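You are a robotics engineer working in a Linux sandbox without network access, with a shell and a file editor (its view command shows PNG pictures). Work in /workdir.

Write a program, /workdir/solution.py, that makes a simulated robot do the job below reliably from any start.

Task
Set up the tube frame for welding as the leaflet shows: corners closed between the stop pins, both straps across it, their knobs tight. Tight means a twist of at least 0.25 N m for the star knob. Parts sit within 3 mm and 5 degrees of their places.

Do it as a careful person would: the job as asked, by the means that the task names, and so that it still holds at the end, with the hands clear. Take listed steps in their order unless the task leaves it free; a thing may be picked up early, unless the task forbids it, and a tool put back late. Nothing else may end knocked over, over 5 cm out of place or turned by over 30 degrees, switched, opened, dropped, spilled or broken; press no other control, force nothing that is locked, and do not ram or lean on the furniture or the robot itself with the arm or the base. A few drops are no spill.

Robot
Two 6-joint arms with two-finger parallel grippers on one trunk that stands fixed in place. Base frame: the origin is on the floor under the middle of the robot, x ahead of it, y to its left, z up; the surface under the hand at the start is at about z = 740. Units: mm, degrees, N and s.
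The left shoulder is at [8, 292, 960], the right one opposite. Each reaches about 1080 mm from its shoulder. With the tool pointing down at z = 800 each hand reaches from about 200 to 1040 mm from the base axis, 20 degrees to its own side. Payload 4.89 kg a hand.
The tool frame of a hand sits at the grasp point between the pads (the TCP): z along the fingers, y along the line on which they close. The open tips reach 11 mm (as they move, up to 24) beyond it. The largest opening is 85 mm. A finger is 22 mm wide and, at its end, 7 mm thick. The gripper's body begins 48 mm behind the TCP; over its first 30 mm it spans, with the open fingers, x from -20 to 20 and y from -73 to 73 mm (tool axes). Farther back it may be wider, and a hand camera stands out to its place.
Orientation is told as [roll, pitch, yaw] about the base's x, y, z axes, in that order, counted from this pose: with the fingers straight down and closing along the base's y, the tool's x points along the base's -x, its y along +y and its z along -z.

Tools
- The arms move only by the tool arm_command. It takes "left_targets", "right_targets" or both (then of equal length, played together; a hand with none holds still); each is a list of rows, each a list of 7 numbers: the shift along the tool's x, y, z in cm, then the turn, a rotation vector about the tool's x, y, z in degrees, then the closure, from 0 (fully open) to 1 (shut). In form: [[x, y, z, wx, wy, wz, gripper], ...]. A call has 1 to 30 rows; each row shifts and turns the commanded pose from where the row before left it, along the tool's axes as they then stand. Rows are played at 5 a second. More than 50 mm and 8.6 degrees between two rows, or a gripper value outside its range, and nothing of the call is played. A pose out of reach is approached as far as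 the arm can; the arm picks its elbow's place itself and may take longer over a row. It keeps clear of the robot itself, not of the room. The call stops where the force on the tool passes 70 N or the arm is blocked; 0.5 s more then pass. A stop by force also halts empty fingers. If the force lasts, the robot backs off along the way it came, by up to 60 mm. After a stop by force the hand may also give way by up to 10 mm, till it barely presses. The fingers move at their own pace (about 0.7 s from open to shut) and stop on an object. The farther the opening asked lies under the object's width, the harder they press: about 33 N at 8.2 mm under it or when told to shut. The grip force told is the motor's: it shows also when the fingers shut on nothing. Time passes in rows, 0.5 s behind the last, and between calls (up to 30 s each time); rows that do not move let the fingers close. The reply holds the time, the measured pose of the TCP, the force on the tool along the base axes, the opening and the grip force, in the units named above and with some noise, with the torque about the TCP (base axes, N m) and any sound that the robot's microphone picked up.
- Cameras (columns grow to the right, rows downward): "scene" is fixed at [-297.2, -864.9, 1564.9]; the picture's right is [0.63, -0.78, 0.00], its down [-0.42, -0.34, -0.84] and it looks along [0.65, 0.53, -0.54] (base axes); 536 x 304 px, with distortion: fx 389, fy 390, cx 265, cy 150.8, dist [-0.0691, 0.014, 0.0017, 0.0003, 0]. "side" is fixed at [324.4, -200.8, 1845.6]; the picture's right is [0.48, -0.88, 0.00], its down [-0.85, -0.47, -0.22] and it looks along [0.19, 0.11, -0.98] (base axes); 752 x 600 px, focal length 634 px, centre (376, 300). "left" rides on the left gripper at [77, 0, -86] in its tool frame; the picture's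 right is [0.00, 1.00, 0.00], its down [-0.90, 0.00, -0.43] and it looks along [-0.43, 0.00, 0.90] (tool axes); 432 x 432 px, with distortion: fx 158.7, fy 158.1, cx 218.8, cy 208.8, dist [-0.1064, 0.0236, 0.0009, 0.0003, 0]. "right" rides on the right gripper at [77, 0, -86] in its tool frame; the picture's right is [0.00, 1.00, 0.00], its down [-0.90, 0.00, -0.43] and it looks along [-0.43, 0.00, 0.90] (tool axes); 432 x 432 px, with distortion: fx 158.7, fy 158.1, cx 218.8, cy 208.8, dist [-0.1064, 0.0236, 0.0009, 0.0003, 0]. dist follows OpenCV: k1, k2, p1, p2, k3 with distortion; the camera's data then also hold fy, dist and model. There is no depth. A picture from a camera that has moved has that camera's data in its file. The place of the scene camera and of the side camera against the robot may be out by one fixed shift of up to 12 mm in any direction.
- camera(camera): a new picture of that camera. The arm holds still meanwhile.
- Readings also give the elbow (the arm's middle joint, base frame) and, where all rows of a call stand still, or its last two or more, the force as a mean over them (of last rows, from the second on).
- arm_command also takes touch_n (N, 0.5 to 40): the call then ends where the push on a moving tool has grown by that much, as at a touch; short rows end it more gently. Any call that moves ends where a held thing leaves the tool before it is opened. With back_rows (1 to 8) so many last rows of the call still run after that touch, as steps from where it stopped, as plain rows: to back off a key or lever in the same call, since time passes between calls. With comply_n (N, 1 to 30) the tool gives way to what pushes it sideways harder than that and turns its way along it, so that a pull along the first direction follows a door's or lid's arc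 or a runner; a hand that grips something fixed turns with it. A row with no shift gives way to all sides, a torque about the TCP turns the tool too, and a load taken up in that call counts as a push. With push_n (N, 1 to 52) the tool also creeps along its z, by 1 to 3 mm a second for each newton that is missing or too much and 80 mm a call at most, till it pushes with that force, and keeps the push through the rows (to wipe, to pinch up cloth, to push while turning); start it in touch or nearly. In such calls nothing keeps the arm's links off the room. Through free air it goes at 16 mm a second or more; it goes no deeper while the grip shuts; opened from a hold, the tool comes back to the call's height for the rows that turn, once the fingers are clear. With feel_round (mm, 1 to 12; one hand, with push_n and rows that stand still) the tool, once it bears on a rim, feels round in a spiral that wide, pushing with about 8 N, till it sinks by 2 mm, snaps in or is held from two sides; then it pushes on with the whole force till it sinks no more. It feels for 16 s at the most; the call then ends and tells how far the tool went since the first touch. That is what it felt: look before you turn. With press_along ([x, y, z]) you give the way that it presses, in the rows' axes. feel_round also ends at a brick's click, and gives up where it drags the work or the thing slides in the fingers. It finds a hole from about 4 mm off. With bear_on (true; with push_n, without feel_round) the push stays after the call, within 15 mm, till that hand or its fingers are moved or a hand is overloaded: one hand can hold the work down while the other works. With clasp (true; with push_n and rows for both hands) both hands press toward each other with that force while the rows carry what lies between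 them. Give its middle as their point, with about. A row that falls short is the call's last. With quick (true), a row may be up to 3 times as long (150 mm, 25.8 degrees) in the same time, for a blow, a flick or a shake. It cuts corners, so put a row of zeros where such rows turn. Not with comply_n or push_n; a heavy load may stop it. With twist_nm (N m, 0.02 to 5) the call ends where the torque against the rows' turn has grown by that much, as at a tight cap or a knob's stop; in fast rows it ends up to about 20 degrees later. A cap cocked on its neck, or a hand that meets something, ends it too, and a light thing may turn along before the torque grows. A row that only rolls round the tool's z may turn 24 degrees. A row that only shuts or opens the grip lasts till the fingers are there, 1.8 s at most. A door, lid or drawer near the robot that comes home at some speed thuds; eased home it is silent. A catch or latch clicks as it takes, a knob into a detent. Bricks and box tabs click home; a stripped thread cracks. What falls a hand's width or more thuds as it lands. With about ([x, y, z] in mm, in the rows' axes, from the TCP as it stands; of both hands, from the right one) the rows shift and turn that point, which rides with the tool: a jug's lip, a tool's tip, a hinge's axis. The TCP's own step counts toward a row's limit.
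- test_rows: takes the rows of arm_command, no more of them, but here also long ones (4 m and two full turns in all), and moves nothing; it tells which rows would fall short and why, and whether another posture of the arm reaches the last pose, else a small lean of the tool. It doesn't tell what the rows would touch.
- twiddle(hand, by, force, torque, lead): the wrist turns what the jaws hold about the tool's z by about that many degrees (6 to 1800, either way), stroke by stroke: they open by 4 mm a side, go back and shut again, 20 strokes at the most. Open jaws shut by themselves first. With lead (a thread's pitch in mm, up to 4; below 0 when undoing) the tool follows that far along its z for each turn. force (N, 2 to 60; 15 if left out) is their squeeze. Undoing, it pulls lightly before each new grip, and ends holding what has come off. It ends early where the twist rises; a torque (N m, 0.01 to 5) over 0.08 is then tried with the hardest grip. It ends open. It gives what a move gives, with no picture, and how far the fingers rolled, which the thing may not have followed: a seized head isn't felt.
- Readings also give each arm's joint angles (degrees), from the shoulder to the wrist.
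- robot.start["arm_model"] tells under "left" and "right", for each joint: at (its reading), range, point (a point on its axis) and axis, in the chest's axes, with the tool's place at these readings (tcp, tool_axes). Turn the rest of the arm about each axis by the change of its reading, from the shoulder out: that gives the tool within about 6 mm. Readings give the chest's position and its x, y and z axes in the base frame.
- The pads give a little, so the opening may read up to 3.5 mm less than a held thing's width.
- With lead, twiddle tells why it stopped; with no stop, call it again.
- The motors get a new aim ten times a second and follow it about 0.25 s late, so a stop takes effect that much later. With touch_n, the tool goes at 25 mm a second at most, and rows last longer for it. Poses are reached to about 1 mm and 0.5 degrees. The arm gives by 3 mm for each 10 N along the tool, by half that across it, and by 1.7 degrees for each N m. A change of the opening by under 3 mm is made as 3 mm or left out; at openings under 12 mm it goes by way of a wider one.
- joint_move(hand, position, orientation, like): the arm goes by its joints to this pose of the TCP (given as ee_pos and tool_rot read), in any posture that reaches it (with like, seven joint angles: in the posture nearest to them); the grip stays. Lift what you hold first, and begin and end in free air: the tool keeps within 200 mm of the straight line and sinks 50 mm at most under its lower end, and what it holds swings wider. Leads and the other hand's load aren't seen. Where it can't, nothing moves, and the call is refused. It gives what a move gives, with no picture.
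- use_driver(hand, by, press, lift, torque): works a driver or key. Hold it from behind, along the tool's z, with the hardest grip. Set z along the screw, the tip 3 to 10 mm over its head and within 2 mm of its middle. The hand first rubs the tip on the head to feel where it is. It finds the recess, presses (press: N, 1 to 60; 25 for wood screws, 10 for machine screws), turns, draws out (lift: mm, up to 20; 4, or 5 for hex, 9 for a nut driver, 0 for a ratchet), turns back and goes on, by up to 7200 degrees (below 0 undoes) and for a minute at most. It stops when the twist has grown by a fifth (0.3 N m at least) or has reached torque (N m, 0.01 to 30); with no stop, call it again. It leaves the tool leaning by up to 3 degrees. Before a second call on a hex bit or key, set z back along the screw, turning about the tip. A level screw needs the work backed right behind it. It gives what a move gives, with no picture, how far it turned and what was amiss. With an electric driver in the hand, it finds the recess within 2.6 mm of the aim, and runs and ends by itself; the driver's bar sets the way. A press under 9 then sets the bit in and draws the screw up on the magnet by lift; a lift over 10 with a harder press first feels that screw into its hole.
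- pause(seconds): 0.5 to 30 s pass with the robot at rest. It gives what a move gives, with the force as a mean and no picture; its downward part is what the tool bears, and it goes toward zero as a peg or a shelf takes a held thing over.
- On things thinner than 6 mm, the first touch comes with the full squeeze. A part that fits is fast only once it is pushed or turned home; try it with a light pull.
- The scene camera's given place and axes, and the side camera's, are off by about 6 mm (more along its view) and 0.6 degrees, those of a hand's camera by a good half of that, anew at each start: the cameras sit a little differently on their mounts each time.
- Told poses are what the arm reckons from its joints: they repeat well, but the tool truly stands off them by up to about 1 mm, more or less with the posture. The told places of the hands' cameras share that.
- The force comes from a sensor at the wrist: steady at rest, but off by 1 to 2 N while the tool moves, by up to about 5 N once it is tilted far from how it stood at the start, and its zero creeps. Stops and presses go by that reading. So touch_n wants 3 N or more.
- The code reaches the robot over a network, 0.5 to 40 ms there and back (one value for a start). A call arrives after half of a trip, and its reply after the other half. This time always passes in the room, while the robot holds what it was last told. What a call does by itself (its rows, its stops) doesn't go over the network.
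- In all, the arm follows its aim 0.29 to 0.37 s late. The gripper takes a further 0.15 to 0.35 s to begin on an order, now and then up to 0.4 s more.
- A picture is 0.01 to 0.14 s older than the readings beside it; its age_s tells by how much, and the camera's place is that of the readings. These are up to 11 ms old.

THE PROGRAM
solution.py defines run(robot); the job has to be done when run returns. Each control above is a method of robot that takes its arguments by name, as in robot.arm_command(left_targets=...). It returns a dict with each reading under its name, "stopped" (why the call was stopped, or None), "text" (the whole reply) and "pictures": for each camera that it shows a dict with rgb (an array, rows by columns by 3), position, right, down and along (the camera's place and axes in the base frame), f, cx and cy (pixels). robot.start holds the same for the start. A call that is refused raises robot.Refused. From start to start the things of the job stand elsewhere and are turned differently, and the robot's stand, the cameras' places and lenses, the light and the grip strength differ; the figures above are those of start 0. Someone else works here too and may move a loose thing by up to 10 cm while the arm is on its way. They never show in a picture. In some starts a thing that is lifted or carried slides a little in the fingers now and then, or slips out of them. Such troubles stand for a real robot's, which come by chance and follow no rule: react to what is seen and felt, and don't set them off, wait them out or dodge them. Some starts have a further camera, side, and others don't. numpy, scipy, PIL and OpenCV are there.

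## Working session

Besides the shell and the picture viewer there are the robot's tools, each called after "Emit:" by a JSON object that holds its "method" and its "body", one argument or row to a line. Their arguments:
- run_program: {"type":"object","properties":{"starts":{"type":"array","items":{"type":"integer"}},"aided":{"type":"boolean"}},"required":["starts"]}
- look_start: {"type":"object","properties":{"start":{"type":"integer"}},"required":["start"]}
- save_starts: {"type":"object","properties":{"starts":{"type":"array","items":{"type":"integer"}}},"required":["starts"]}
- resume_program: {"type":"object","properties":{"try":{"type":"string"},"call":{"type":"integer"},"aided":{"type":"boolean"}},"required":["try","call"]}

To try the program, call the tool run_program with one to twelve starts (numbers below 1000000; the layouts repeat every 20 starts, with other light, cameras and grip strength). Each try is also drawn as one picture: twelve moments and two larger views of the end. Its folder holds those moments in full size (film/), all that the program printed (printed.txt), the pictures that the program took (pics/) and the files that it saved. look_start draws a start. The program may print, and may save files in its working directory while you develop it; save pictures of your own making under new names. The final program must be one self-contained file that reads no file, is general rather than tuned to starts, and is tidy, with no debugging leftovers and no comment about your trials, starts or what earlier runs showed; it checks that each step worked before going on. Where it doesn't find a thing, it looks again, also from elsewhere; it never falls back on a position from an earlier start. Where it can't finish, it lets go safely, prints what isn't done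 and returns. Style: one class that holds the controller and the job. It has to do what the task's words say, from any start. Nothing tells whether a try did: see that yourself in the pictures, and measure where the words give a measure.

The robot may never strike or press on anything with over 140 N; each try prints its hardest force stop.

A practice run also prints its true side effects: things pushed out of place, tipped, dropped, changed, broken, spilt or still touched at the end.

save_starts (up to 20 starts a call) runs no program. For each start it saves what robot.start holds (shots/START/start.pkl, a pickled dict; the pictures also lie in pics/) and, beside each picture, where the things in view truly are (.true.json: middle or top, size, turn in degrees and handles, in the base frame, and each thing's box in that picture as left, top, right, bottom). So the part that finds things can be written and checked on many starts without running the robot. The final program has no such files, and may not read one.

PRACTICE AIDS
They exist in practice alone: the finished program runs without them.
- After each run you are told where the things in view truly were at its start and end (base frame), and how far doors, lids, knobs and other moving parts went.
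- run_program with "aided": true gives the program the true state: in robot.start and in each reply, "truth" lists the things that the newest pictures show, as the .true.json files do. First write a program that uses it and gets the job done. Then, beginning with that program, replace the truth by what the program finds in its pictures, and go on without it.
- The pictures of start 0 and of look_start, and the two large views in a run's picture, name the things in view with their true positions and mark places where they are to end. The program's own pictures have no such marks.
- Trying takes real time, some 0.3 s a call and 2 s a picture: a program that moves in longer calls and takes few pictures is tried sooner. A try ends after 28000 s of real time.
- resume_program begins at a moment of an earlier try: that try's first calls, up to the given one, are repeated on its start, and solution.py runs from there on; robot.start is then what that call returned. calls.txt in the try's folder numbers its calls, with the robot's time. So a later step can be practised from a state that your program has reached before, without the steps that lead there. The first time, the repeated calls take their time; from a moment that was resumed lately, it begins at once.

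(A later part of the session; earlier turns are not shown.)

Emit:
{"method": "run_program", "body": {
  "starts": [100,101,102,103,104,105,106,107,108,109]
}}

```text
start 100: the program ran to its end; ended at 978 s after 334 calls; force stops 0; side effects: none; picture: runs/030_start100/film.png
truly, at the start (base frame, mm): stop pin middle [525.0, -382.0, 766.0], turned -90.0 degrees; stop pin middle [525.0, -440.0, 766.0], turned -90.0 degrees; stop pin middle [525.0, -498.0, 766.0], turned -90.0 degrees; stop pin middle [585.0, -382.0, 766.0], turned -90.0 degrees; stop pin middle [585.0, -440.0, 766.0], turned -90.0 degrees; stop pin middle [585.0, -498.0, 766.0], turned -90.0 degrees; long mitered tube middle [684.0, 94.0, 752.0], turned 0.0 degrees; short mitered tube middle [660.0, 196.0, 752.0], turned 176.0 degrees; long mitered tube middle [702.0, 139.0, 752.0], turned 0.0 degrees; short mitered tube middle [674.0, 272.0, 752.0], turned 168.0 degrees; clamp strap middle [669.0, -450.0, 745.0], turned -96.0 degrees; clamp strap middle [726.0, -490.0, 745.0], turned -92.0 degrees; star knob middle [746.0, -346.0, 751.0], turned -96.0 degrees; star knob middle [816.0, -487.0, 751.0], turned -93.0 degrees
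truly, at the end (base frame, mm): stop pin middle [665.0, 10.0, 776.0], turned -68.0 degrees; stop pin middle [765.0, -240.0, 776.0], turned -112.0 degrees; stop pin middle [565.0, -240.0, 776.0], turned -67.0 degrees; stop pin middle [765.0, -40.0, 776.0], turned -70.0 degrees; stop pin middle [565.0, -40.0, 776.0], turned -52.0 degrees; stop pin middle [665.0, -290.0, 776.0], turned -60.0 degrees; long mitered tube middle [740.0, -140.0, 784.0], turned 90.0 degrees; short mitered tube middle [664.0, -265.0, 784.0], turned 0.0 degrees; long mitered tube middle [590.0, -140.0, 784.0], turned -90.0 degrees; short mitered tube middle [665.0, -17.0, 784.0], turned 180.0 degrees; clamp strap middle [665.0, -90.0, 802.0], turned 179.0 degrees; clamp strap middle [665.0, -190.0, 802.0], turned 0.0 degrees; star knob middle [665.0, -90.0, 818.0], turned 147.0 degrees; star knob middle [665.0, -190.0, 818.0], turned -83.0 degrees
Placing a stop pin: the stop pin slipped out of the fingers.
The frame is set up and both knobs are tight.

start 101: the program ran to its end; ended at 940 s after 348 calls; force stops 0; side effects: none; picture: runs/030_start101/film.png
truly, at the start (base frame, mm): stop pin middle [625.0, -282.0, 766.0], turned -90.0 degrees; stop pin middle [625.0, -340.0, 766.0], turned -90.0 degrees; stop pin middle [625.0, -398.0, 766.0], turned -90.0 degrees; stop pin middle [685.0, -282.0, 766.0], turned -90.0 degrees; stop pin middle [685.0, -340.0, 766.0], turned -90.0 degrees; stop pin middle [685.0, -398.0, 766.0], turned -90.0 degrees; long mitered tube middle [717.0, 171.0, 752.0], turned -7.0 degrees; short mitered tube middle [666.0, 309.0, 752.0], turned 178.0 degrees; long mitered tube middle [760.0, 246.0, 752.0], turned -5.0 degrees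; short mitered tube middle [876.0, 354.0, 752.0], turned -173.0 degrees; clamp strap middle [758.0, -334.0, 745.0], turned -84.0 degrees; clamp strap middle [818.0, -348.0, 745.0], turned -93.0 degrees; star knob middle [934.0, -272.0, 751.0], turned -62.0 degrees; star knob middle [902.0, -372.0, 751.0], turned -73.0 degrees
truly, at the end (base frame, mm): stop pin middle [765.0, 110.0, 776.0], turned -67.0 degrees; stop pin middle [865.0, -140.0, 776.0], turned -84.0 degrees; stop pin middle [665.0, -140.0, 776.0], turned -70.0 degrees; stop pin middle [865.0, 60.0, 776.0], turned -70.0 degrees; stop pin middle [665.0, 60.0, 776.0], turned -46.0 degrees; stop pin middle [765.0, -190.0, 776.0], turned -77.0 degrees; long mitered tube middle [840.0, -40.0, 784.0], turned 90.0 degrees; short mitered tube middle [765.0, -164.0, 784.0], turned 0.0 degrees; long mitered tube middle [691.0, -41.0, 784.0], turned -90.0 degrees; short mitered tube middle [766.0, 84.0, 784.0], turned -180.0 degrees; clamp strap middle [765.0, 10.0, 802.0], turned 180.0 degrees; clamp strap middle [765.0, -90.0, 802.0], turned 180.0 degrees; star knob middle [765.0, -90.0, 818.0], turned -102.0 degrees; star knob middle [765.0, 10.0, 818.0], turned -33.0 degrees
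Placing a stop pin: the stop pin slipped out of the fingers.
Placing a short tube: the fingers did not close on the short tube.
The frame is set up and both knobs are tight.

start 102: the program ran to its end; ended at 986 s after 330 calls; force stops 0; side effects: none; picture: runs/030_start102/film.png
truly, at the start (base frame, mm): stop pin middle [475.0, -232.0, 766.0], turned -90.0 degrees; stop pin middle [475.0, -290.0, 766.0], turned -90.0 degrees; stop pin middle [475.0, -348.0, 766.0], turned -90.0 degrees; stop pin middle [535.0, -232.0, 766.0], turned -90.0 degrees; stop pin middle [535.0, -290.0, 766.0], turned -90.0 degrees; stop pin middle [535.0, -348.0, 766.0], turned -90.0 degrees; long mitered tube middle [538.0, 234.0, 752.0], turned 6.0 degrees; short mitered tube middle [585.0, 358.0, 752.0], turned 178.0 degrees; long mitered tube middle [629.0, 305.0, 752.0], turned 2.0 degrees; short mitered tube middle [475.0, 494.0, 752.0], turned -52.0 degrees; clamp strap middle [612.0, -313.0, 745.0], turned -88.0 degrees; clamp strap middle [677.0, -327.0, 745.0], turned -90.0 degrees; star knob middle [815.0, -175.0, 751.0], turned -79.0 degrees; star knob middle [848.0, -297.0, 751.0], turned -11.0 degrees; anti spatter tin middle [970.0, -440.0, 815.0], turned -90.0 degrees; leaflet middle [904.0, 85.0, 873.0], turned -84.0 degrees
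truly, at the end (base frame, mm): stop pin middle [615.0, 160.0, 776.0], turned -68.0 degrees; stop pin middle [715.0, -90.0, 776.0], turned -74.0 degrees; stop pin middle [515.0, -90.0, 776.0], turned -70.0 degrees; stop pin middle [715.0, 110.0, 776.0], turned -61.0 degrees; stop pin middle [515.0, 110.0, 776.0], turned -65.0 degrees; stop pin middle [615.0, -140.0, 776.0], turned -63.0 degrees; long mitered tube middle [690.0, 11.0, 784.0], turned 90.0 degrees; short mitered tube middle [615.0, -114.0, 784.0], turned 0.0 degrees; long mitered tube middle [540.0, 10.0, 784.0], turned -90.0 degrees; short mitered tube middle [615.0, 134.0, 784.0], turned -180.0 degrees; clamp strap middle [615.0, 60.0, 802.0], turned -180.0 degrees; clamp strap middle [615.0, -39.0, 802.0], turned 180.0 degrees; star knob middle [615.0, 60.0, 818.0], turned -93.0 degrees; star knob middle [615.0, -40.0, 818.0], turned 25.0 degrees
Placing a short tube: the fingers did not close on the short tube.
The frame is set up and both knobs are tight.

start 103: the program ran to its end; ended at 890 s after 318 calls; force stops 0; side effects: none; picture: runs/030_start103/film.png
truly, at the start (base frame, mm): stop pin middle [525.0, -282.0, 766.0], turned -90.0 degrees; stop pin middle [525.0, -340.0, 766.0], turned -90.0 degrees; stop pin middle [525.0, -398.0, 766.0], turned -90.0 degrees; stop pin middle [585.0, -282.0, 766.0], turned -90.0 degrees; stop pin middle [585.0, -340.0, 766.0], turned -90.0 degrees; stop pin middle [585.0, -398.0, 766.0], turned -90.0 degrees; long mitered tube middle [675.0, 178.0, 752.0], turned -6.0 degrees; short mitered tube middle [644.0, 319.0, 752.0], turned -178.0 degrees; long mitered tube middle [614.0, 268.0, 752.0], turned 0.0 degrees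; short mitered tube middle [547.0, 382.0, 752.0], turned 173.0 degrees; clamp strap middle [650.0, -385.0, 745.0], turned -97.0 degrees; clamp strap middle [704.0, -348.0, 745.0], turned -92.0 degrees; star knob middle [819.0, -296.0, 751.0], turned -64.0 degrees; star knob middle [786.0, -374.0, 751.0], turned -56.0 degrees
truly, at the end (base frame, mm): stop pin middle [665.0, 110.0, 776.0], turned -69.0 degrees; stop pin middle [765.0, -140.0, 776.0], turned -89.0 degrees; stop pin middle [565.0, -140.0, 776.0], turned -69.0 degrees; stop pin middle [765.0, 60.0, 776.0], turned -76.0 degrees; stop pin middle [565.0, 60.0, 776.0], turned -53.0 degrees; stop pin middle [665.0, -190.0, 776.0], turned -85.0 degrees; long mitered tube middle [740.0, -40.0, 784.0], turned 90.0 degrees; short mitered tube middle [665.0, -164.0, 784.0], turned 0.0 degrees; long mitered tube middle [590.0, -40.0, 784.0], turned -90.0 degrees; short mitered tube middle [665.0, 84.0, 784.0], turned 180.0 degrees; clamp strap middle [665.0, -90.0, 802.0], turned -180.0 degrees; clamp strap middle [665.0, 10.0, 802.0], turned 180.0 degrees; star knob middle [665.0, 10.0, 818.0], turned -33.0 degrees; star knob middle [665.0, -90.0, 818.0], turned -96.0 degrees
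The frame is set up and both knobs are tight.

start 104: the program ran to its end; ended at 979 s after 348 calls; force stops 0; side effects: none; picture: runs/030_start104/film.png
truly, at the start (base frame, mm): stop pin middle [525.0, -382.0, 766.0], turned -90.0 degrees; stop pin middle [525.0, -440.0, 766.0], turned -90.0 degrees; stop pin middle [525.0, -498.0, 766.0], turned -90.0 degrees; stop pin middle [585.0, -382.0, 766.0], turned -90.0 degrees; stop pin middle [585.0, -440.0, 766.0], turned -90.0 degrees; stop pin middle [585.0, -498.0, 766.0], turned -90.0 degrees; long mitered tube middle [685.0, 69.0, 752.0], turned -11.0 degrees; short mitered tube middle [570.0, 221.0, 752.0], turned 167.0 degrees; long mitered tube middle [583.0, 153.0, 752.0], turned 0.0 degrees; short mitered tube middle [691.0, 353.0, 752.0], turned 160.0 degrees; clamp strap middle [657.0, -453.0, 745.0], turned -92.0 degrees; clamp strap middle [712.0, -458.0, 745.0], turned -95.0 degrees; star knob middle [791.0, -350.0, 751.0], turned 154.0 degrees; star knob middle [805.0, -459.0, 751.0], turned -62.0 degrees
truly, at the end (base frame, mm): stop pin middle [665.0, 10.0, 776.0], turned -70.0 degrees; stop pin middle [765.0, -240.0, 776.0], turned -71.0 degrees; stop pin middle [565.0, -240.0, 776.0], turned -70.0 degrees; stop pin middle [765.0, -40.0, 776.0], turned -71.0 degrees; stop pin middle [565.0, -40.0, 776.0], turned -62.0 degrees; stop pin middle [665.0, -290.0, 776.0], turned -72.0 degrees; long mitered tube middle [591.0, -140.0, 784.0], turned -90.0 degrees; short mitered tube middle [665.0, -264.0, 784.0], turned 0.0 degrees; long mitered tube middle [740.0, -140.0, 784.0], turned 90.0 degrees; short mitered tube middle [665.0, -15.0, 784.0], turned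 180.0 degrees; clamp strap middle [665.0, -90.0, 802.0], turned -1.0 degrees; clamp strap middle [665.0, -190.0, 802.0], turned 179.0 degrees; star knob middle [665.0, -90.0, 818.0], turned 149.0 degrees; star knob middle [665.0, -190.0, 818.0], turned -93.0 degrees
Placing a long tube: the fingers met something on their way to the long tube.
Placing a strap: the strap is not seen in its place.
The frame is set up and both knobs are tight.

start 105: the program ran to its end; ended at 955 s after 331 calls; force stops 0; side effects: none; picture: runs/030_start105/film.png
truly, at the start (base frame, mm): stop pin middle [475.0, -382.0, 766.0], turned -90.0 degrees; stop pin middle [475.0, -440.0, 766.0], turned -90.0 degrees; stop pin middle [475.0, -498.0, 766.0], turned -90.0 degrees; stop pin middle [535.0, -382.0, 766.0], turned -90.0 degrees; stop pin middle [535.0, -440.0, 766.0], turned -90.0 degrees; stop pin middle [535.0, -498.0, 766.0], turned -90.0 degrees; long mitered tube middle [622.0, 101.0, 752.0], turned -1.0 degrees; short mitered tube middle [530.0, 245.0, 752.0], turned 175.0 degrees; long mitered tube middle [555.0, 161.0, 752.0], turned -4.0 degrees; short mitered tube middle [588.0, 356.0, 752.0], turned -145.0 degrees; clamp strap middle [618.0, -381.0, 745.0], turned -92.0 degrees; clamp strap middle [673.0, -418.0, 745.0], turned -96.0 degrees; star knob middle [756.0, -340.0, 751.0], turned -93.0 degrees; star knob middle [735.0, -443.0, 751.0], turned 118.0 degrees; leaflet middle [904.0, -144.0, 873.0], turned -87.0 degrees
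truly, at the end (base frame, mm): stop pin middle [615.0, 10.0, 776.0], turned -45.0 degrees; stop pin middle [715.0, -240.0, 776.0], turned -75.0 degrees; stop pin middle [515.0, -240.0, 776.0], turned -61.0 degrees; stop pin middle [715.0, -40.0, 776.0], turned -70.0 degrees; stop pin middle [515.0, -40.0, 776.0], turned -43.0 degrees; stop pin middle [615.0, -290.0, 776.0], turned -68.0 degrees; long mitered tube middle [690.0, -140.0, 784.0], turned 90.0 degrees; short mitered tube middle [615.0, -264.0, 784.0], turned 0.0 degrees; long mitered tube middle [540.0, -141.0, 784.0], turned -90.0 degrees; short mitered tube middle [615.0, -16.0, 784.0], turned -180.0 degrees; clamp strap middle [615.0, -90.0, 802.0], turned 180.0 degrees; clamp strap middle [615.0, -190.0, 802.0], turned 179.0 degrees; star knob middle [615.0, -90.0, 818.0], turned -30.0 degrees; star knob middle [615.0, -190.0, 818.0], turned 84.0 degrees
Placing a stop pin: the stop pin slipped out of the fingers.
The frame is set up and both knobs are tight.

start 106: the program ran to its end; ended at 906 s after 316 calls; force stops 0; side effects: none; picture: runs/030_start106/film.png
truly, at the start (base frame, mm): stop pin middle [525.0, -282.0, 766.0], turned -90.0 degrees; stop pin middle [525.0, -340.0, 766.0], turned -90.0 degrees; stop pin middle [525.0, -398.0, 766.0], turned -90.0 degrees; stop pin middle [585.0, -282.0, 766.0], turned -90.0 degrees; stop pin middle [585.0, -340.0, 766.0], turned -90.0 degrees; stop pin middle [585.0, -398.0, 766.0], turned -90.0 degrees; long mitered tube middle [684.0, 187.0, 752.0], turned 6.0 degrees; short mitered tube middle [600.0, 310.0, 752.0], turned -180.0 degrees; long mitered tube middle [598.0, 259.0, 752.0], turned 2.0 degrees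; short mitered tube middle [563.0, 436.0, 752.0], turned 68.0 degrees; clamp strap middle [665.0, -294.0, 745.0], turned -99.0 degrees; clamp strap middle [728.0, -360.0, 745.0], turned -90.0 degrees; star knob middle [803.0, -305.0, 751.0], turned 105.0 degrees; star knob middle [903.0, -318.0, 751.0], turned -8.0 degrees
truly, at the end (base frame, mm): stop pin middle [665.0, 110.0, 776.0], turned -61.0 degrees; stop pin middle [765.0, -140.0, 776.0], turned -88.0 degrees; stop pin middle [565.0, -140.0, 776.0], turned -64.0 degrees; stop pin middle [765.0, 60.0, 776.0], turned -82.0 degrees; stop pin middle [565.0, 60.0, 776.0], turned -57.0 degrees; stop pin middle [665.0, -190.0, 776.0], turned -74.0 degrees; long mitered tube middle [740.0, -40.0, 784.0], turned 90.0 degrees; short mitered tube middle [666.0, -164.0, 784.0], turned 0.0 degrees; long mitered tube middle [591.0, -41.0, 784.0], turned -90.0 degrees; short mitered tube middle [666.0, 85.0, 784.0], turned 179.0 degrees; clamp strap middle [665.0, 10.0, 802.0], turned -180.0 degrees; clamp strap middle [665.0, -90.0, 802.0], turned 180.0 degrees; star knob middle [665.0, 10.0, 818.0], turned 139.0 degrees; star knob middle [665.0, -90.0, 818.0], turned -42.0 degrees
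The frame is set up and both knobs are tight.

start 107: the program ran to its end; ended at 960 s after 328 calls; force stops 0; side effects: none; picture: runs/030_start107/film.png
truly, at the start (base frame, mm): stop pin middle [575.0, -282.0, 766.0], turned -90.0 degrees; stop pin middle [575.0, -340.0, 766.0], turned -90.0 degrees; stop pin middle [575.0, -398.0, 766.0], turned -90.0 degrees; stop pin middle [635.0, -282.0, 766.0], turned -90.0 degrees; stop pin middle [635.0, -340.0, 766.0], turned -90.0 degrees; stop pin middle [635.0, -398.0, 766.0], turned -90.0 degrees; long mitered tube middle [727.0, 180.0, 752.0], turned -1.0 degrees; short mitered tube middle [693.0, 335.0, 752.0], turned 176.0 degrees; long mitered tube middle [756.0, 262.0, 752.0], turned -1.0 degrees; short mitered tube middle [655.0, 450.0, 752.0], turned -43.0 degrees; clamp strap middle [730.0, -374.0, 745.0], turned -88.0 degrees; clamp strap middle [775.0, -340.0, 745.0], turned -90.0 degrees; star knob middle [933.0, -238.0, 751.0], turned -46.0 degrees; star knob middle [864.0, -357.0, 751.0], turned 90.0 degrees
truly, at the end (base frame, mm): stop pin middle [715.0, 110.0, 776.0], turned -60.0 degrees; stop pin middle [815.0, -140.0, 776.0], turned -85.0 degrees; stop pin middle [615.0, -140.0, 776.0], turned -60.0 degrees; stop pin middle [815.0, 60.0, 776.0], turned -67.0 degrees; stop pin middle [615.0, 60.0, 776.0], turned -54.0 degrees; stop pin middle [715.0, -190.0, 776.0], turned -74.0 degrees; long mitered tube middle [790.0, -40.0, 784.0], turned 90.0 degrees; short mitered tube middle [714.0, -164.0, 784.0], turned 0.0 degrees; long mitered tube middle [640.0, -41.0, 784.0], turned -90.0 degrees; short mitered tube middle [715.0, 85.0, 784.0], turned 180.0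 degrees; clamp strap middle [716.0, -90.0, 802.0], turned -180.0 degrees; clamp strap middle [715.0, 10.0, 802.0], turned -180.0 degrees; star knob middle [715.0, -90.0, 818.0], turned -95.0 degrees; star knob middle [715.0, 10.0, 818.0], turned 90.0 degrees
The frame is set up and both knobs are tight.

start 108: the program ran to its end; ended at 922 s after 318 calls; force stops 0; side effects: none; picture: runs/030_start108/film.png
truly, at the start (base frame, mm): stop pin middle [575.0, -232.0, 766.0], turned -90.0 degrees; stop pin middle [575.0, -290.0, 766.0], turned -90.0 degrees; stop pin middle [575.0, -348.0, 766.0], turned -90.0 degrees; stop pin middle [635.0, -232.0, 766.0], turned -90.0 degrees; stop pin middle [635.0, -290.0, 766.0], turned -90.0 degrees; stop pin middle [635.0, -348.0, 766.0], turned -90.0 degrees; long mitered tube middle [672.0, 214.0, 752.0], turned 4.0 degrees; short mitered tube middle [644.0, 350.0, 752.0], turned 171.0 degrees; long mitered tube middle [738.0, 278.0, 752.0], turned 3.0 degrees; short mitered tube middle [702.0, 467.0, 752.0], turned 13.0 degrees; clamp strap middle [728.0, -269.0, 745.0], turned -87.0 degrees; clamp strap middle [778.0, -326.0, 745.0], turned -88.0 degrees; star knob middle [877.0, -246.0, 751.0], turned -99.0 degrees; star knob middle [845.0, -352.0, 751.0], turned -64.0 degrees
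truly, at the end (base frame, mm): stop pin middle [715.0, 160.0, 776.0], turned -46.0 degrees; stop pin middle [615.0, 110.0, 776.0], turned -63.0 degrees; stop pin middle [615.0, -90.0, 776.0], turned -72.0 degrees; stop pin middle [815.0, 110.0, 776.0], turned -63.0 degrees; stop pin middle [815.0, -90.0, 776.0], turned -72.0 degrees; stop pin middle [715.0, -140.0, 776.0], turned -70.0 degrees; long mitered tube middle [640.0, 10.0, 784.0], turned -90.0 degrees; short mitered tube middle [714.0, -114.0, 784.0], turned 0.0 degrees; long mitered tube middle [790.0, 11.0, 784.0], turned 90.0 degrees; short mitered tube middle [715.0, 134.0, 784.0], turned -180.0 degrees; clamp strap middle [715.0, 60.0, 802.0], turned -180.0 degrees; clamp strap middle [715.0, -40.0, 802.0], turned -180.0 degrees; star knob middle [715.0, 60.0, 818.0], turned -85.0 degrees; star knob middle [715.0, -40.0, 818.0], turned -21.0 degrees
The frame is set up and both knobs are tight.

start 109: the program ran to its end; ended at 926 s after 325 calls; force stops 0; side effects: none; picture: runs/030_start109/film.png
truly, at the start (base frame, mm): stop pin middle [525.0, -232.0, 766.0], turned -90.0 degrees; stop pin middle [525.0, -290.0, 766.0], turned -90.0 degrees; stop pin middle [525.0, -348.0, 766.0], turned -90.0 degrees; stop pin middle [585.0, -232.0, 766.0], turned -90.0 degrees; stop pin middle [585.0, -290.0, 766.0], turned -90.0 degrees; stop pin middle [585.0, -348.0, 766.0], turned -90.0 degrees; long mitered tube middle [591.0, 222.0, 752.0], turned -9.0 degrees; short mitered tube middle [675.0, 395.0, 752.0], turned -179.0 degrees; long mitered tube middle [597.0, 317.0, 752.0], turned 1.0 degrees; short mitered tube middle [577.0, 460.0, 752.0], turned -3.0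 degrees; clamp strap middle [656.0, -321.0, 745.0], turned -79.0 degrees; clamp strap middle [728.0, -244.0, 745.0], turned -92.0 degrees; star knob middle [804.0, -244.0, 751.0], turned -75.0 degrees; star knob middle [910.0, -238.0, 751.0], turned -36.0 degrees
truly, at the end (base frame, mm): stop pin middle [665.0, 160.0, 776.0], turned -67.0 degrees; stop pin middle [765.0, -90.0, 776.0], turned -70.0 degrees; stop pin middle [565.0, -90.0, 776.0], turned -75.0 degrees; stop pin middle [765.0, 110.0, 776.0], turned -79.0 degrees; stop pin middle [565.0, 110.0, 776.0], turned -62.0 degrees; stop pin middle [665.0, -140.0, 776.0], turned -68.0 degrees; long mitered tube middle [740.0, 10.0, 784.0], turned 90.0 degrees; short mitered tube middle [666.0, 134.0, 784.0], turned -180.0 degrees; long mitered tube middle [591.0, 10.0, 784.0], turned -90.0 degrees; short mitered tube middle [666.0, -114.0, 784.0], turned 0.0 degrees; clamp strap middle [665.0, -40.0, 802.0], turned 0.0 degrees; clamp strap middle [665.0, 60.0, 802.0], turned 180.0 degrees; star knob middle [665.0, 60.0, 818.0], turned -30.0 degrees; star knob middle [665.0, -40.0, 818.0], turned -83.0 degrees
Placing a short tube: the fingers met something on their way to the short tube.
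The frame is set up and both knobs are tight.
```

```bash
cd /workdir && ls runs/030_start104 runs/030_start104/film; ls runs/030_start104/pics | wc -l; head -c 1200 runs/030_start104/calls.txt; echo; grep -n "twiddle" runs/030_start104/calls.txt | cut -c1-250; cat runs/030_start104/printed.txt
```

```text
runs/030_start104:
calls.txt
film
film.png
pics
printed.txt
solution.py

runs/030_start104/film:
00_0s.png
01_30s.png
02_59s.png
03_129s.png
04_164s.png
05_206s.png
06_261s.png
07_323s.png
08_404s.png
09_626s.png
10_836s.png
11_979s.png
216
1 2.5 s arm_command
2 4.9 s arm_command
3 5.0 s camera
4 7.3 s arm_command
5 7.3 s camera
6 11.1 s arm_command
7 11.1 s camera
8 16.8 s arm_command
9 16.8 s camera
10 20.9 s arm_command
11 20.9 s camera
12 23.4 s arm_command
13 23.5 s camera
14 26.1 s arm_command
15 26.2 s camera
16 29.7 s arm_command
17 29.8 s camera
18 32.8 s arm_command
19 32.9 s camera
20 35.1 s arm_command
21 35.2 s camera
22 37.6 s arm_command
23 37.7 s camera
24 39.8 s arm_command
25 39.8 s camera
26 42.1 s arm_command
27 42.1 s camera
28 45.8 s arm_command
29 49.4 s arm_command
30 49.5 s camera
31 53.2 s arm_command
32 53.2 s camera
33 58.7 s arm_command
34 58.7 s camera
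35 62.8 s arm_command
36 62.8 s camera
37 65.3 s arm_command
38 65.3 s camera
39 68.0 s arm_command
40 68.1 s camera
41 72.0 s arm_command
42 72.0 s camera
43 75.1 s arm_command
44 75.1 s camera
45 77.4 s arm_command
46 77.4 s camera
47 79.9 s arm_command
48 79.9 s camera
49 82.0 s arm_command
50 82.0 s camera
51 84.3 s arm_command
52 84.4 s camera
53 117.0 s arm_command
54 117.1 s camera
55 118.3 s arm_command
56 119.8 s arm_command
57 121.1 s arm_command
58 122.5 s arm_command
59 122.6 s camera
60 128.8 s arm_command
61 128.8 s camera
62 
304:304 625.8 s twiddle
307:307 671.6 s twiddle
310:310 716.5 s twiddle
313:313 755.7 s twiddle
330:330 835.9 s twiddle
333:333 882.6 s twiddle
336:336 927.6 s twiddle
339:339 966.4 s twiddle
Placing a long tube: the fingers met something on their way to the long tube.
Placing a strap: the strap is not seen in its place.
The frame is set up and both knobs are tight.
```

View /workdir/runs/030_start104/film.png

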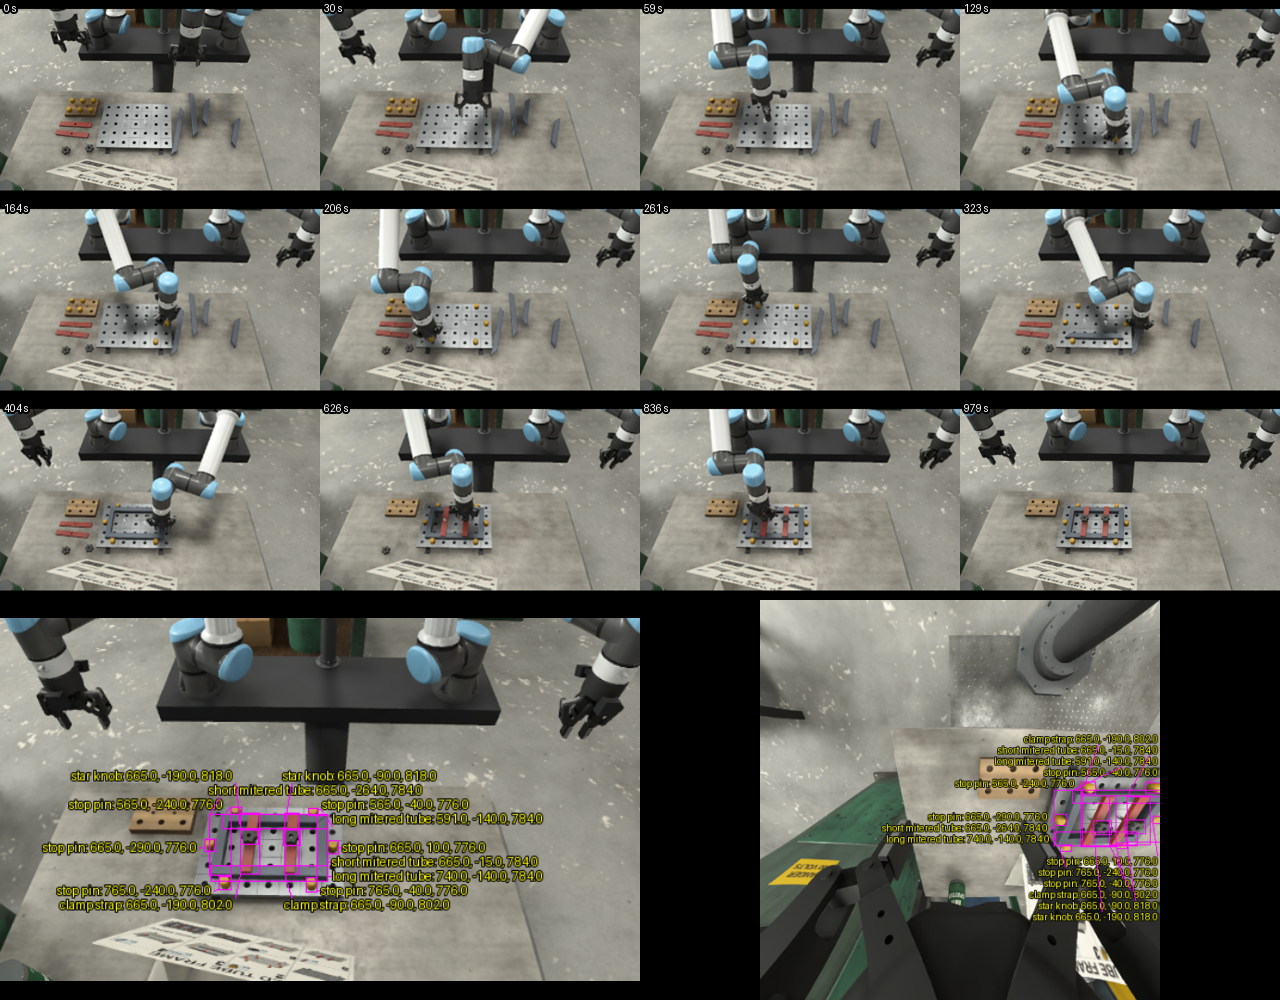

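Emit:
{"method": "run_program", "body": {
  "starts": [110,111,112,113,114,115,116,117,118,119]
}}

```text
start 110: the program ran to its end; ended at 918 s after 314 calls; force stops 0; side effects: none; picture: runs/031_start110/film.png
truly, at the start (base frame, mm): stop pin middle [575.0, -282.0, 766.0], turned -90.0 degrees; stop pin middle [575.0, -340.0, 766.0], turned -90.0 degrees; stop pin middle [575.0, -398.0, 766.0], turned -90.0 degrees; stop pin middle [635.0, -282.0, 766.0], turned -90.0 degrees; stop pin middle [635.0, -340.0, 766.0], turned -90.0 degrees; stop pin middle [635.0, -398.0, 766.0], turned -90.0 degrees; long mitered tube middle [680.0, 168.0, 752.0], turned 9.0 degrees; short mitered tube middle [675.0, 311.0, 752.0], turned 166.0 degrees; long mitered tube middle [661.0, 237.0, 752.0], turned -1.0 degrees; short mitered tube middle [791.0, 451.0, 752.0], turned -65.0 degrees; clamp strap middle [706.0, -315.0, 745.0], turned -87.0 degrees; clamp strap middle [766.0, -309.0, 745.0], turned -100.0 degrees; star knob middle [842.0, -268.0, 751.0], turned -90.0 degrees; star knob middle [837.0, -412.0, 751.0], turned -91.0 degrees
truly, at the end (base frame, mm): stop pin middle [715.0, 110.0, 776.0], turned -56.0 degrees; stop pin middle [815.0, -140.0, 776.0], turned -86.0 degrees; stop pin middle [615.0, -140.0, 776.0], turned -68.0 degrees; stop pin middle [815.0, 60.0, 776.0], turned -73.0 degrees; stop pin middle [615.0, 60.0, 776.0], turned -55.0 degrees; stop pin middle [715.0, -190.0, 776.0], turned -75.0 degrees; long mitered tube middle [640.0, -40.0, 784.0], turned -90.0 degrees; short mitered tube middle [715.0, -165.0, 784.0], turned 0.0 degrees; long mitered tube middle [790.0, -40.0, 784.0], turned 90.0 degrees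; short mitered tube middle [715.0, 84.0, 784.0], turned 180.0 degrees; clamp strap middle [715.0, -90.0, 802.0], turned 180.0 degrees; clamp strap middle [715.0, 10.0, 802.0], turned 178.0 degrees; star knob middle [715.0, 10.0, 818.0], turned -91.0 degrees; star knob middle [715.0, -90.0, 818.0], turned -145.0 degrees
The frame is set up and both knobs are tight.

start 111: the program ran to its end; ended at 946 s after 332 calls; force stops 0; side effects: none; picture: runs/031_start111/film.png
truly, at the start (base frame, mm): stop pin middle [575.0, -382.0, 766.0], turned -90.0 degrees; stop pin middle [575.0, -440.0, 766.0], turned -90.0 degrees; stop pin middle [575.0, -498.0, 766.0], turned -90.0 degrees; stop pin middle [635.0, -382.0, 766.0], turned -90.0 degrees; stop pin middle [635.0, -440.0, 766.0], turned -90.0 degrees; stop pin middle [635.0, -498.0, 766.0], turned -90.0 degrees; long mitered tube middle [658.0, 72.0, 752.0], turned -3.0 degrees; short mitered tube middle [646.0, 211.0, 752.0], turned -170.0 degrees; long mitered tube middle [737.0, 141.0, 752.0], turned 0.0 degrees; short mitered tube middle [609.0, 314.0, 752.0], turned 18.0 degrees; clamp strap middle [721.0, -428.0, 745.0], turned -98.0 degrees; clamp strap middle [784.0, -441.0, 745.0], turned -96.0 degrees; star knob middle [848.0, -371.0, 751.0], turned -102.0 degrees; star knob middle [853.0, -461.0, 751.0], turned 162.0 degrees
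truly, at the end (base frame, mm): stop pin middle [715.0, 10.0, 776.0], turned -63.0 degrees; stop pin middle [815.0, -240.0, 776.0], turned -65.0 degrees; stop pin middle [615.0, -240.0, 776.0], turned -59.0 degrees; stop pin middle [815.0, -40.0, 776.0], turned -70.0 degrees; stop pin middle [615.0, -40.0, 776.0], turned -57.0 degrees; stop pin middle [715.0, -290.0, 776.0], turned -69.0 degrees; long mitered tube middle [790.0, -140.0, 784.0], turned 90.0 degrees; short mitered tube middle [716.0, -264.0, 784.0], turned 0.0 degrees; long mitered tube middle [640.0, -140.0, 784.0], turned -90.0 degrees; short mitered tube middle [715.0, -16.0, 784.0], turned -180.0 degrees; clamp strap middle [715.0, -90.0, 802.0], turned -180.0 degrees; clamp strap middle [715.0, -190.0, 802.0], turned -180.0 degrees; star knob middle [715.0, -90.0, 818.0], turned -155.0 degrees; star knob middle [715.0, -190.0, 818.0], turned 144.0 degrees
Placing a short tube: the short tube slipped out of the fingers.
The frame is set up and both knobs are tight.

start 112: the program ran to its end; ended at 909 s after 315 calls; force stops 0; side effects: none; picture: runs/031_start112/film.png
truly, at the start (base frame, mm): stop pin middle [525.0, -332.0, 766.0], turned -90.0 degrees; stop pin middle [525.0, -390.0, 766.0], turned -90.0 degrees; stop pin middle [525.0, -448.0, 766.0], turned -90.0 degrees; stop pin middle [585.0, -332.0, 766.0], turned -90.0 degrees; stop pin middle [585.0, -390.0, 766.0], turned -90.0 degrees; stop pin middle [585.0, -448.0, 766.0], turned -90.0 degrees; long mitered tube middle [647.0, 124.0, 752.0], turned 3.0 degrees; short mitered tube middle [590.0, 268.0, 752.0], turned -178.0 degrees; long mitered tube middle [674.0, 192.0, 752.0], turned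 8.0 degrees; short mitered tube middle [566.0, 364.0, 752.0], turned -5.0 degrees; clamp strap middle [662.0, -347.0, 745.0], turned -78.0 degrees; clamp strap middle [735.0, -381.0, 745.0], turned -85.0 degrees; star knob middle [805.0, -316.0, 751.0], turned -124.0 degrees; star knob middle [823.0, -439.0, 751.0], turned 25.0 degrees
truly, at the end (base frame, mm): stop pin middle [665.0, 60.0, 776.0], turned -59.0 degrees; stop pin middle [765.0, -190.0, 776.0], turned -81.0 degrees; stop pin middle [565.0, -190.0, 776.0], turned -61.0 degrees; stop pin middle [765.0, 10.0, 776.0], turned -68.0 degrees; stop pin middle [565.0, 10.0, 776.0], turned -53.0 degrees; stop pin middle [665.0, -240.0, 776.0], turned -70.0 degrees; long mitered tube middle [740.0, -90.0, 784.0], turned 90.0 degrees; short mitered tube middle [666.0, -214.0, 784.0], turned 0.0 degrees; long mitered tube middle [590.0, -91.0, 784.0], turned -90.0 degrees; short mitered tube middle [664.0, 35.0, 784.0], turned -180.0 degrees; clamp strap middle [665.0, -40.0, 802.0], turned 0.0 degrees; clamp strap middle [665.0, -140.0, 802.0], turned 0.0 degrees; star knob middle [665.0, -40.0, 818.0], turned -90.0 degrees; star knob middle [665.0, -140.0, 818.0], turned -33.0 degrees
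The frame is set up and both knobs are tight.

start 113: the program ran to its end; ended at 950 s after 331 calls; force stops 0; side effects: none; picture: runs/031_start113/film.png
truly, at the start (base frame, mm): stop pin middle [475.0, -232.0, 766.0], turned -90.0 degrees; stop pin middle [475.0, -290.0, 766.0], turned -90.0 degrees; stop pin middle [475.0, -348.0, 766.0], turned -90.0 degrees; stop pin middle [535.0, -232.0, 766.0], turned -90.0 degrees; stop pin middle [535.0, -290.0, 766.0], turned -90.0 degrees; stop pin middle [535.0, -348.0, 766.0], turned -90.0 degrees; long mitered tube middle [617.0, 225.0, 752.0], turned 7.0 degrees; short mitered tube middle [587.0, 352.0, 752.0], turned -178.0 degrees; long mitered tube middle [572.0, 288.0, 752.0], turned 1.0 degrees; short mitered tube middle [580.0, 455.0, 752.0], turned 158.0 degrees; clamp strap middle [590.0, -301.0, 745.0], turned -90.0 degrees; clamp strap middle [647.0, -264.0, 745.0], turned -87.0 degrees; star knob middle [717.0, -219.0, 751.0], turned -77.0 degrees; star knob middle [717.0, -290.0, 751.0], turned 44.0 degrees
truly, at the end (base frame, mm): stop pin middle [615.0, 160.0, 776.0], turned -65.0 degrees; stop pin middle [715.0, -90.0, 776.0], turned -83.0 degrees; stop pin middle [515.0, -90.0, 776.0], turned -73.0 degrees; stop pin middle [715.0, 110.0, 776.0], turned -75.0 degrees; stop pin middle [515.0, 110.0, 776.0], turned -60.0 degrees; stop pin middle [615.0, -140.0, 776.0], turned -66.0 degrees; long mitered tube middle [541.0, 11.0, 784.0], turned -90.0 degrees; short mitered tube middle [615.0, -114.0, 784.0], turned 0.0 degrees; long mitered tube middle [690.0, 10.0, 784.0], turned 90.0 degrees; short mitered tube middle [616.0, 134.0, 784.0], turned -180.0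 degrees; clamp strap middle [615.0, -40.0, 802.0], turned 0.0 degrees; clamp strap middle [615.0, 60.0, 802.0], turned 0.0 degrees; star knob middle [615.0, 60.0, 818.0], turned -92.0 degrees; star knob middle [615.0, -40.0, 818.0], turned 88.0 degrees
Placing a long tube: the long tube is not seen in the fingers as it should be.
The frame is set up and both knobs are tight.

start 114: the program ran to its end; ended at 947 s after 323 calls; force stops 0; side effects: none; picture: runs/031_start114/film.png
truly, at the start (base frame, mm): stop pin middle [575.0, -182.0, 766.0], turned -90.0 degrees; stop pin middle [575.0, -240.0, 766.0], turned -90.0 degrees; stop pin middle [575.0, -298.0, 766.0], turned -90.0 degrees; stop pin middle [635.0, -182.0, 766.0], turned -90.0 degrees; stop pin middle [635.0, -240.0, 766.0], turned -90.0 degrees; stop pin middle [635.0, -298.0, 766.0], turned -90.0 degrees; long mitered tube middle [682.0, 263.0, 752.0], turned 5.0 degrees; short mitered tube middle [711.0, 413.0, 752.0], turned 179.0 degrees; long mitered tube middle [726.0, 367.0, 752.0], turned 1.0 degrees; short mitered tube middle [619.0, 544.0, 752.0], turned 51.0 degrees; clamp strap middle [701.0, -232.0, 745.0], turned -99.0 degrees; clamp strap middle [764.0, -225.0, 745.0], turned -92.0 degrees; star knob middle [844.0, -153.0, 751.0], turned -74.0 degrees; star knob middle [886.0, -255.0, 751.0], turned 8.0 degrees
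truly, at the end (base frame, mm): stop pin middle [715.0, 210.0, 776.0], turned -61.0 degrees; stop pin middle [615.0, 160.0, 776.0], turned -63.0 degrees; stop pin middle [715.0, -90.0, 776.0], turned -78.0 degrees; stop pin middle [815.0, 160.0, 776.0], turned -67.0 degrees; stop pin middle [815.0, -40.0, 776.0], turned -73.0 degrees; stop pin middle [615.0, -40.0, 776.0], turned -76.0 degrees; long mitered tube middle [640.0, 60.0, 784.0], turned -90.0 degrees; short mitered tube middle [715.0, -64.0, 784.0], turned 0.0 degrees; long mitered tube middle [790.0, 60.0, 784.0], turned 90.0 degrees; short mitered tube middle [715.0, 184.0, 784.0], turned -180.0 degrees; clamp strap middle [715.0, 110.0, 802.0], turned 0.0 degrees; clamp strap middle [715.0, 10.0, 802.0], turned 180.0 degrees; star knob middle [715.0, 110.0, 818.0], turned -83.0 degrees; star knob middle [715.0, 10.0, 818.0], turned 19.0 degrees
The frame is set up and both knobs are tight.

start 115: the program ran to its end; ended at 921 s after 339 calls; force stops 0; side effects: none; picture: runs/031_start115/film.png
truly, at the start (base frame, mm): stop pin middle [575.0, -282.0, 766.0], turned -90.0 degrees; stop pin middle [575.0, -340.0, 766.0], turned -90.0 degrees; stop pin middle [575.0, -398.0, 766.0], turned -90.0 degrees; stop pin middle [635.0, -282.0, 766.0], turned -90.0 degrees; stop pin middle [635.0, -340.0, 766.0], turned -90.0 degrees; stop pin middle [635.0, -398.0, 766.0], turned -90.0 degrees; long mitered tube middle [676.0, 167.0, 752.0], turned 4.0 degrees; short mitered tube middle [595.0, 324.0, 752.0], turned 175.0 degrees; long mitered tube middle [733.0, 266.0, 752.0], turned 1.0 degrees; short mitered tube middle [630.0, 418.0, 752.0], turned 26.0 degrees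; clamp strap middle [704.0, -354.0, 745.0], turned -98.0 degrees; clamp strap middle [781.0, -330.0, 745.0], turned -97.0 degrees; star knob middle [892.0, -199.0, 751.0], turned -99.0 degrees; star knob middle [910.0, -276.0, 751.0], turned -88.0 degrees
truly, at the end (base frame, mm): stop pin middle [715.0, 110.0, 776.0], turned -57.0 degrees; stop pin middle [815.0, -140.0, 776.0], turned -88.0 degrees; stop pin middle [615.0, -140.0, 776.0], turned -64.0 degrees; stop pin middle [815.0, 60.0, 776.0], turned -69.0 degrees; stop pin middle [615.0, 60.0, 776.0], turned -50.0 degrees; stop pin middle [715.0, -190.0, 776.0], turned -72.0 degrees; long mitered tube middle [790.0, -40.0, 784.0], turned 90.0 degrees; short mitered tube middle [716.0, -165.0, 784.0], turned 0.0 degrees; long mitered tube middle [641.0, -40.0, 784.0], turned -90.0 degrees; short mitered tube middle [715.0, 84.0, 784.0], turned -180.0 degrees; clamp strap middle [715.0, -90.0, 802.0], turned -180.0 degrees; clamp strap middle [715.0, 10.0, 802.0], turned 180.0 degrees; star knob middle [715.0, 10.0, 818.0], turned -89.0 degrees; star knob middle [715.0, -90.0, 818.0], turned -153.0 degrees
Placing a long tube: the long tube is not seen in its place.
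The frame is set up and both knobs are tight.

start 116: the program ran to its end; ended at 989 s after 350 calls; force stops 0; side effects: none; picture: runs/031_start116/film.png
truly, at the start (base frame, mm): stop pin middle [575.0, -182.0, 766.0], turned -90.0 degrees; stop pin middle [575.0, -240.0, 766.0], turned -90.0 degrees; stop pin middle [575.0, -298.0, 766.0], turned -90.0 degrees; stop pin middle [635.0, -182.0, 766.0], turned -90.0 degrees; stop pin middle [635.0, -240.0, 766.0], turned -90.0 degrees; stop pin middle [635.0, -298.0, 766.0], turned -90.0 degrees; long mitered tube middle [700.0, 277.0, 752.0], turned -11.0 degrees; short mitered tube middle [602.0, 406.0, 752.0], turned 178.0 degrees; long mitered tube middle [677.0, 351.0, 752.0], turned 3.0 degrees; short mitered tube middle [617.0, 529.0, 752.0], turned 127.0 degrees; clamp strap middle [716.0, -258.0, 745.0], turned -94.0 degrees; clamp strap middle [774.0, -237.0, 745.0], turned -89.0 degrees; star knob middle [837.0, -147.0, 751.0], turned 99.0 degrees; star knob middle [859.0, -278.0, 751.0], turned -84.0 degrees
truly, at the end (base frame, mm): stop pin middle [715.0, 210.0, 776.0], turned -62.0 degrees; stop pin middle [615.0, 160.0, 776.0], turned -63.0 degrees; stop pin middle [715.0, -90.0, 776.0], turned -83.0 degrees; stop pin middle [815.0, 160.0, 776.0], turned -53.0 degrees; stop pin middle [815.0, -40.0, 776.0], turned -79.0 degrees; stop pin middle [615.0, -40.0, 776.0], turned -71.0 degrees; long mitered tube middle [790.0, 60.0, 784.0], turned 90.0 degrees; short mitered tube middle [716.0, -64.0, 784.0], turned 0.0 degrees; long mitered tube middle [640.0, 60.0, 784.0], turned -90.0 degrees; short mitered tube middle [715.0, 184.0, 784.0], turned 180.0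 degrees; clamp strap middle [715.0, 10.0, 802.0], turned 179.0 degrees; clamp strap middle [715.0, 110.0, 802.0], turned 180.0 degrees; star knob middle [715.0, 110.0, 818.0], turned 28.0 degrees; star knob middle [715.0, 10.0, 818.0], turned -95.0 degrees
Placing a long tube: the fingers met something on their way to the long tube.
Placing a short tube: the short tube slipped out of the fingers.
The frame is set up and both knobs are tight.

start 117: the program ran to its end; ended at 1061 s after 396 calls; force stops 0; side effects: none; picture: runs/031_start117/film.png
truly, at the start (base frame, mm): stop pin middle [575.0, -282.0, 766.0], turned -90.0 degrees; stop pin middle [575.0, -340.0, 766.0], turned -90.0 degrees; stop pin middle [575.0, -398.0, 766.0], turned -90.0 degrees; stop pin middle [635.0, -282.0, 766.0], turned -90.0 degrees; stop pin middle [635.0, -340.0, 766.0], turned -90.0 degrees; stop pin middle [635.0, -398.0, 766.0], turned -90.0 degrees; long mitered tube middle [742.0, 187.0, 752.0], turned 2.0 degrees; short mitered tube middle [626.0, 302.0, 752.0], turned 175.0 degrees; long mitered tube middle [660.0, 247.0, 752.0], turned -2.0 degrees; short mitered tube middle [572.0, 428.0, 752.0], turned -56.0 degrees; clamp strap middle [698.0, -276.0, 745.0], turned -95.0 degrees; clamp strap middle [782.0, -345.0, 745.0], turned -86.0 degrees; star knob middle [839.0, -257.0, 751.0], turned -96.0 degrees; star knob middle [861.0, -396.0, 751.0], turned -111.0 degrees
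truly, at the end (base frame, mm): stop pin middle [715.0, 110.0, 776.0], turned -66.0 degrees; stop pin middle [615.0, -140.0, 776.0], turned -169.0 degrees; stop pin middle [715.0, -190.0, 776.0], turned -83.0 degrees; stop pin middle [815.0, 60.0, 776.0], turned -77.0 degrees; stop pin middle [615.0, 60.0, 776.0], turned -46.0 degrees; stop pin middle [815.0, -140.0, 776.0], turned -77.0 degrees; long mitered tube middle [790.0, -40.0, 784.0], turned 90.0 degrees; short mitered tube middle [715.0, -164.0, 784.0], turned 0.0 degrees; long mitered tube middle [641.0, -40.0, 784.0], turned -90.0 degrees; short mitered tube middle [715.0, 84.0, 784.0], turned -180.0 degrees; clamp strap middle [715.0, 10.0, 802.0], turned 180.0 degrees; clamp strap middle [715.0, -90.0, 802.0], turned 180.0 degrees; star knob middle [715.0, 10.0, 818.0], turned -93.0 degrees; star knob middle [715.0, -90.0, 818.0], turned -160.0 degrees
Placing a stop pin: the stop pin slipped out of the fingers.
The frame is set up and both knobs are tight.

start 118: the program ran to its end; ended at 936 s after 328 calls; force stops 0; side effects: none; picture: runs/031_start118/film.png
truly, at the start (base frame, mm): stop pin middle [625.0, -182.0, 766.0], turned -90.0 degrees; stop pin middle [625.0, -240.0, 766.0], turned -90.0 degrees; stop pin middle [625.0, -298.0, 766.0], turned -90.0 degrees; stop pin middle [685.0, -182.0, 766.0], turned -90.0 degrees; stop pin middle [685.0, -240.0, 766.0], turned -90.0 degrees; stop pin middle [685.0, -298.0, 766.0], turned -90.0 degrees; long mitered tube middle [780.0, 268.0, 752.0], turned 6.0 degrees; short mitered tube middle [667.0, 421.0, 752.0], turned -179.0 degrees; long mitered tube middle [781.0, 330.0, 752.0], turned 1.0 degrees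; short mitered tube middle [678.0, 556.0, 752.0], turned 99.0 degrees; clamp strap middle [763.0, -214.0, 745.0], turned -81.0 degrees; clamp strap middle [829.0, -223.0, 745.0], turned -83.0 degrees; star knob middle [891.0, -191.0, 751.0], turned -88.0 degrees; star knob middle [939.0, -287.0, 751.0], turned 122.0 degrees
truly, at the end (base frame, mm): stop pin middle [765.0, 210.0, 776.0], turned -51.0 degrees; stop pin middle [665.0, 160.0, 776.0], turned -71.0 degrees; stop pin middle [665.0, -40.0, 776.0], turned -79.0 degrees; stop pin middle [865.0, 160.0, 776.0], turned -57.0 degrees; stop pin middle [865.0, -40.0, 776.0], turned -80.0 degrees; stop pin middle [765.0, -90.0, 776.0], turned -70.0 degrees; long mitered tube middle [691.0, 60.0, 784.0], turned -90.0 degrees; short mitered tube middle [766.0, -64.0, 784.0], turned 0.0 degrees; long mitered tube middle [840.0, 61.0, 784.0], turned 90.0 degrees; short mitered tube middle [766.0, 184.0, 784.0], turned 180.0 degrees; clamp strap middle [765.0, 110.0, 802.0], turned 179.0 degrees; clamp strap middle [765.0, 10.0, 802.0], turned 179.0 degrees; star knob middle [765.0, 110.0, 818.0], turned -93.0 degrees; star knob middle [765.0, 10.0, 818.0], turned 148.0 degrees
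The frame is set up and both knobs are tight.

start 119: the program ran to its end; ended at 966 s after 343 calls; force stops 0; side effects: none; picture: runs/031_start119/film.png
truly, at the start (base frame, mm): stop pin middle [575.0, -332.0, 766.0], turned -90.0 degrees; stop pin middle [575.0, -390.0, 766.0], turned -90.0 degrees; stop pin middle [575.0, -448.0, 766.0], turned -90.0 degrees; stop pin middle [635.0, -332.0, 766.0], turned -90.0 degrees; stop pin middle [635.0, -390.0, 766.0], turned -90.0 degrees; stop pin middle [635.0, -448.0, 766.0], turned -90.0 degrees; long mitered tube middle [662.0, 112.0, 752.0], turned 4.0 degrees; short mitered tube middle [650.0, 260.0, 752.0], turned -180.0 degrees; long mitered tube middle [714.0, 195.0, 752.0], turned -8.0 degrees; short mitered tube middle [671.0, 384.0, 752.0], turned 137.0 degrees; clamp strap middle [699.0, -403.0, 745.0], turned -90.0 degrees; clamp strap middle [752.0, -371.0, 745.0], turned -95.0 degrees; star knob middle [848.0, -328.0, 751.0], turned -94.0 degrees; star knob middle [955.0, -385.0, 751.0], turned -79.0 degrees
truly, at the end (base frame, mm): stop pin middle [715.0, 60.0, 776.0], turned -70.0 degrees; stop pin middle [815.0, -190.0, 776.0], turned -77.0 degrees; stop pin middle [615.0, -190.0, 776.0], turned -75.0 degrees; stop pin middle [815.0, 10.0, 776.0], turned -70.0 degrees; stop pin middle [615.0, 10.0, 776.0], turned -42.0 degrees; stop pin middle [715.0, -240.0, 776.0], turned -69.0 degrees; long mitered tube middle [641.0, -90.0, 784.0], turned -90.0 degrees; short mitered tube middle [715.0, -214.0, 784.0], turned 0.0 degrees; long mitered tube middle [790.0, -90.0, 784.0], turned 90.0 degrees; short mitered tube middle [716.0, 34.0, 784.0], turned 180.0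 degrees; clamp strap middle [715.0, -140.0, 802.0], turned 180.0 degrees; clamp strap middle [715.0, -40.0, 802.0], turned -180.0 degrees; star knob middle [715.0, -40.0, 818.0], turned -152.0 degrees; star knob middle [715.0, -140.0, 818.0], turned -94.0 degrees
Placing a star knob: the fingers did not close on the star knob.
The frame is set up and both knobs are tight.
```

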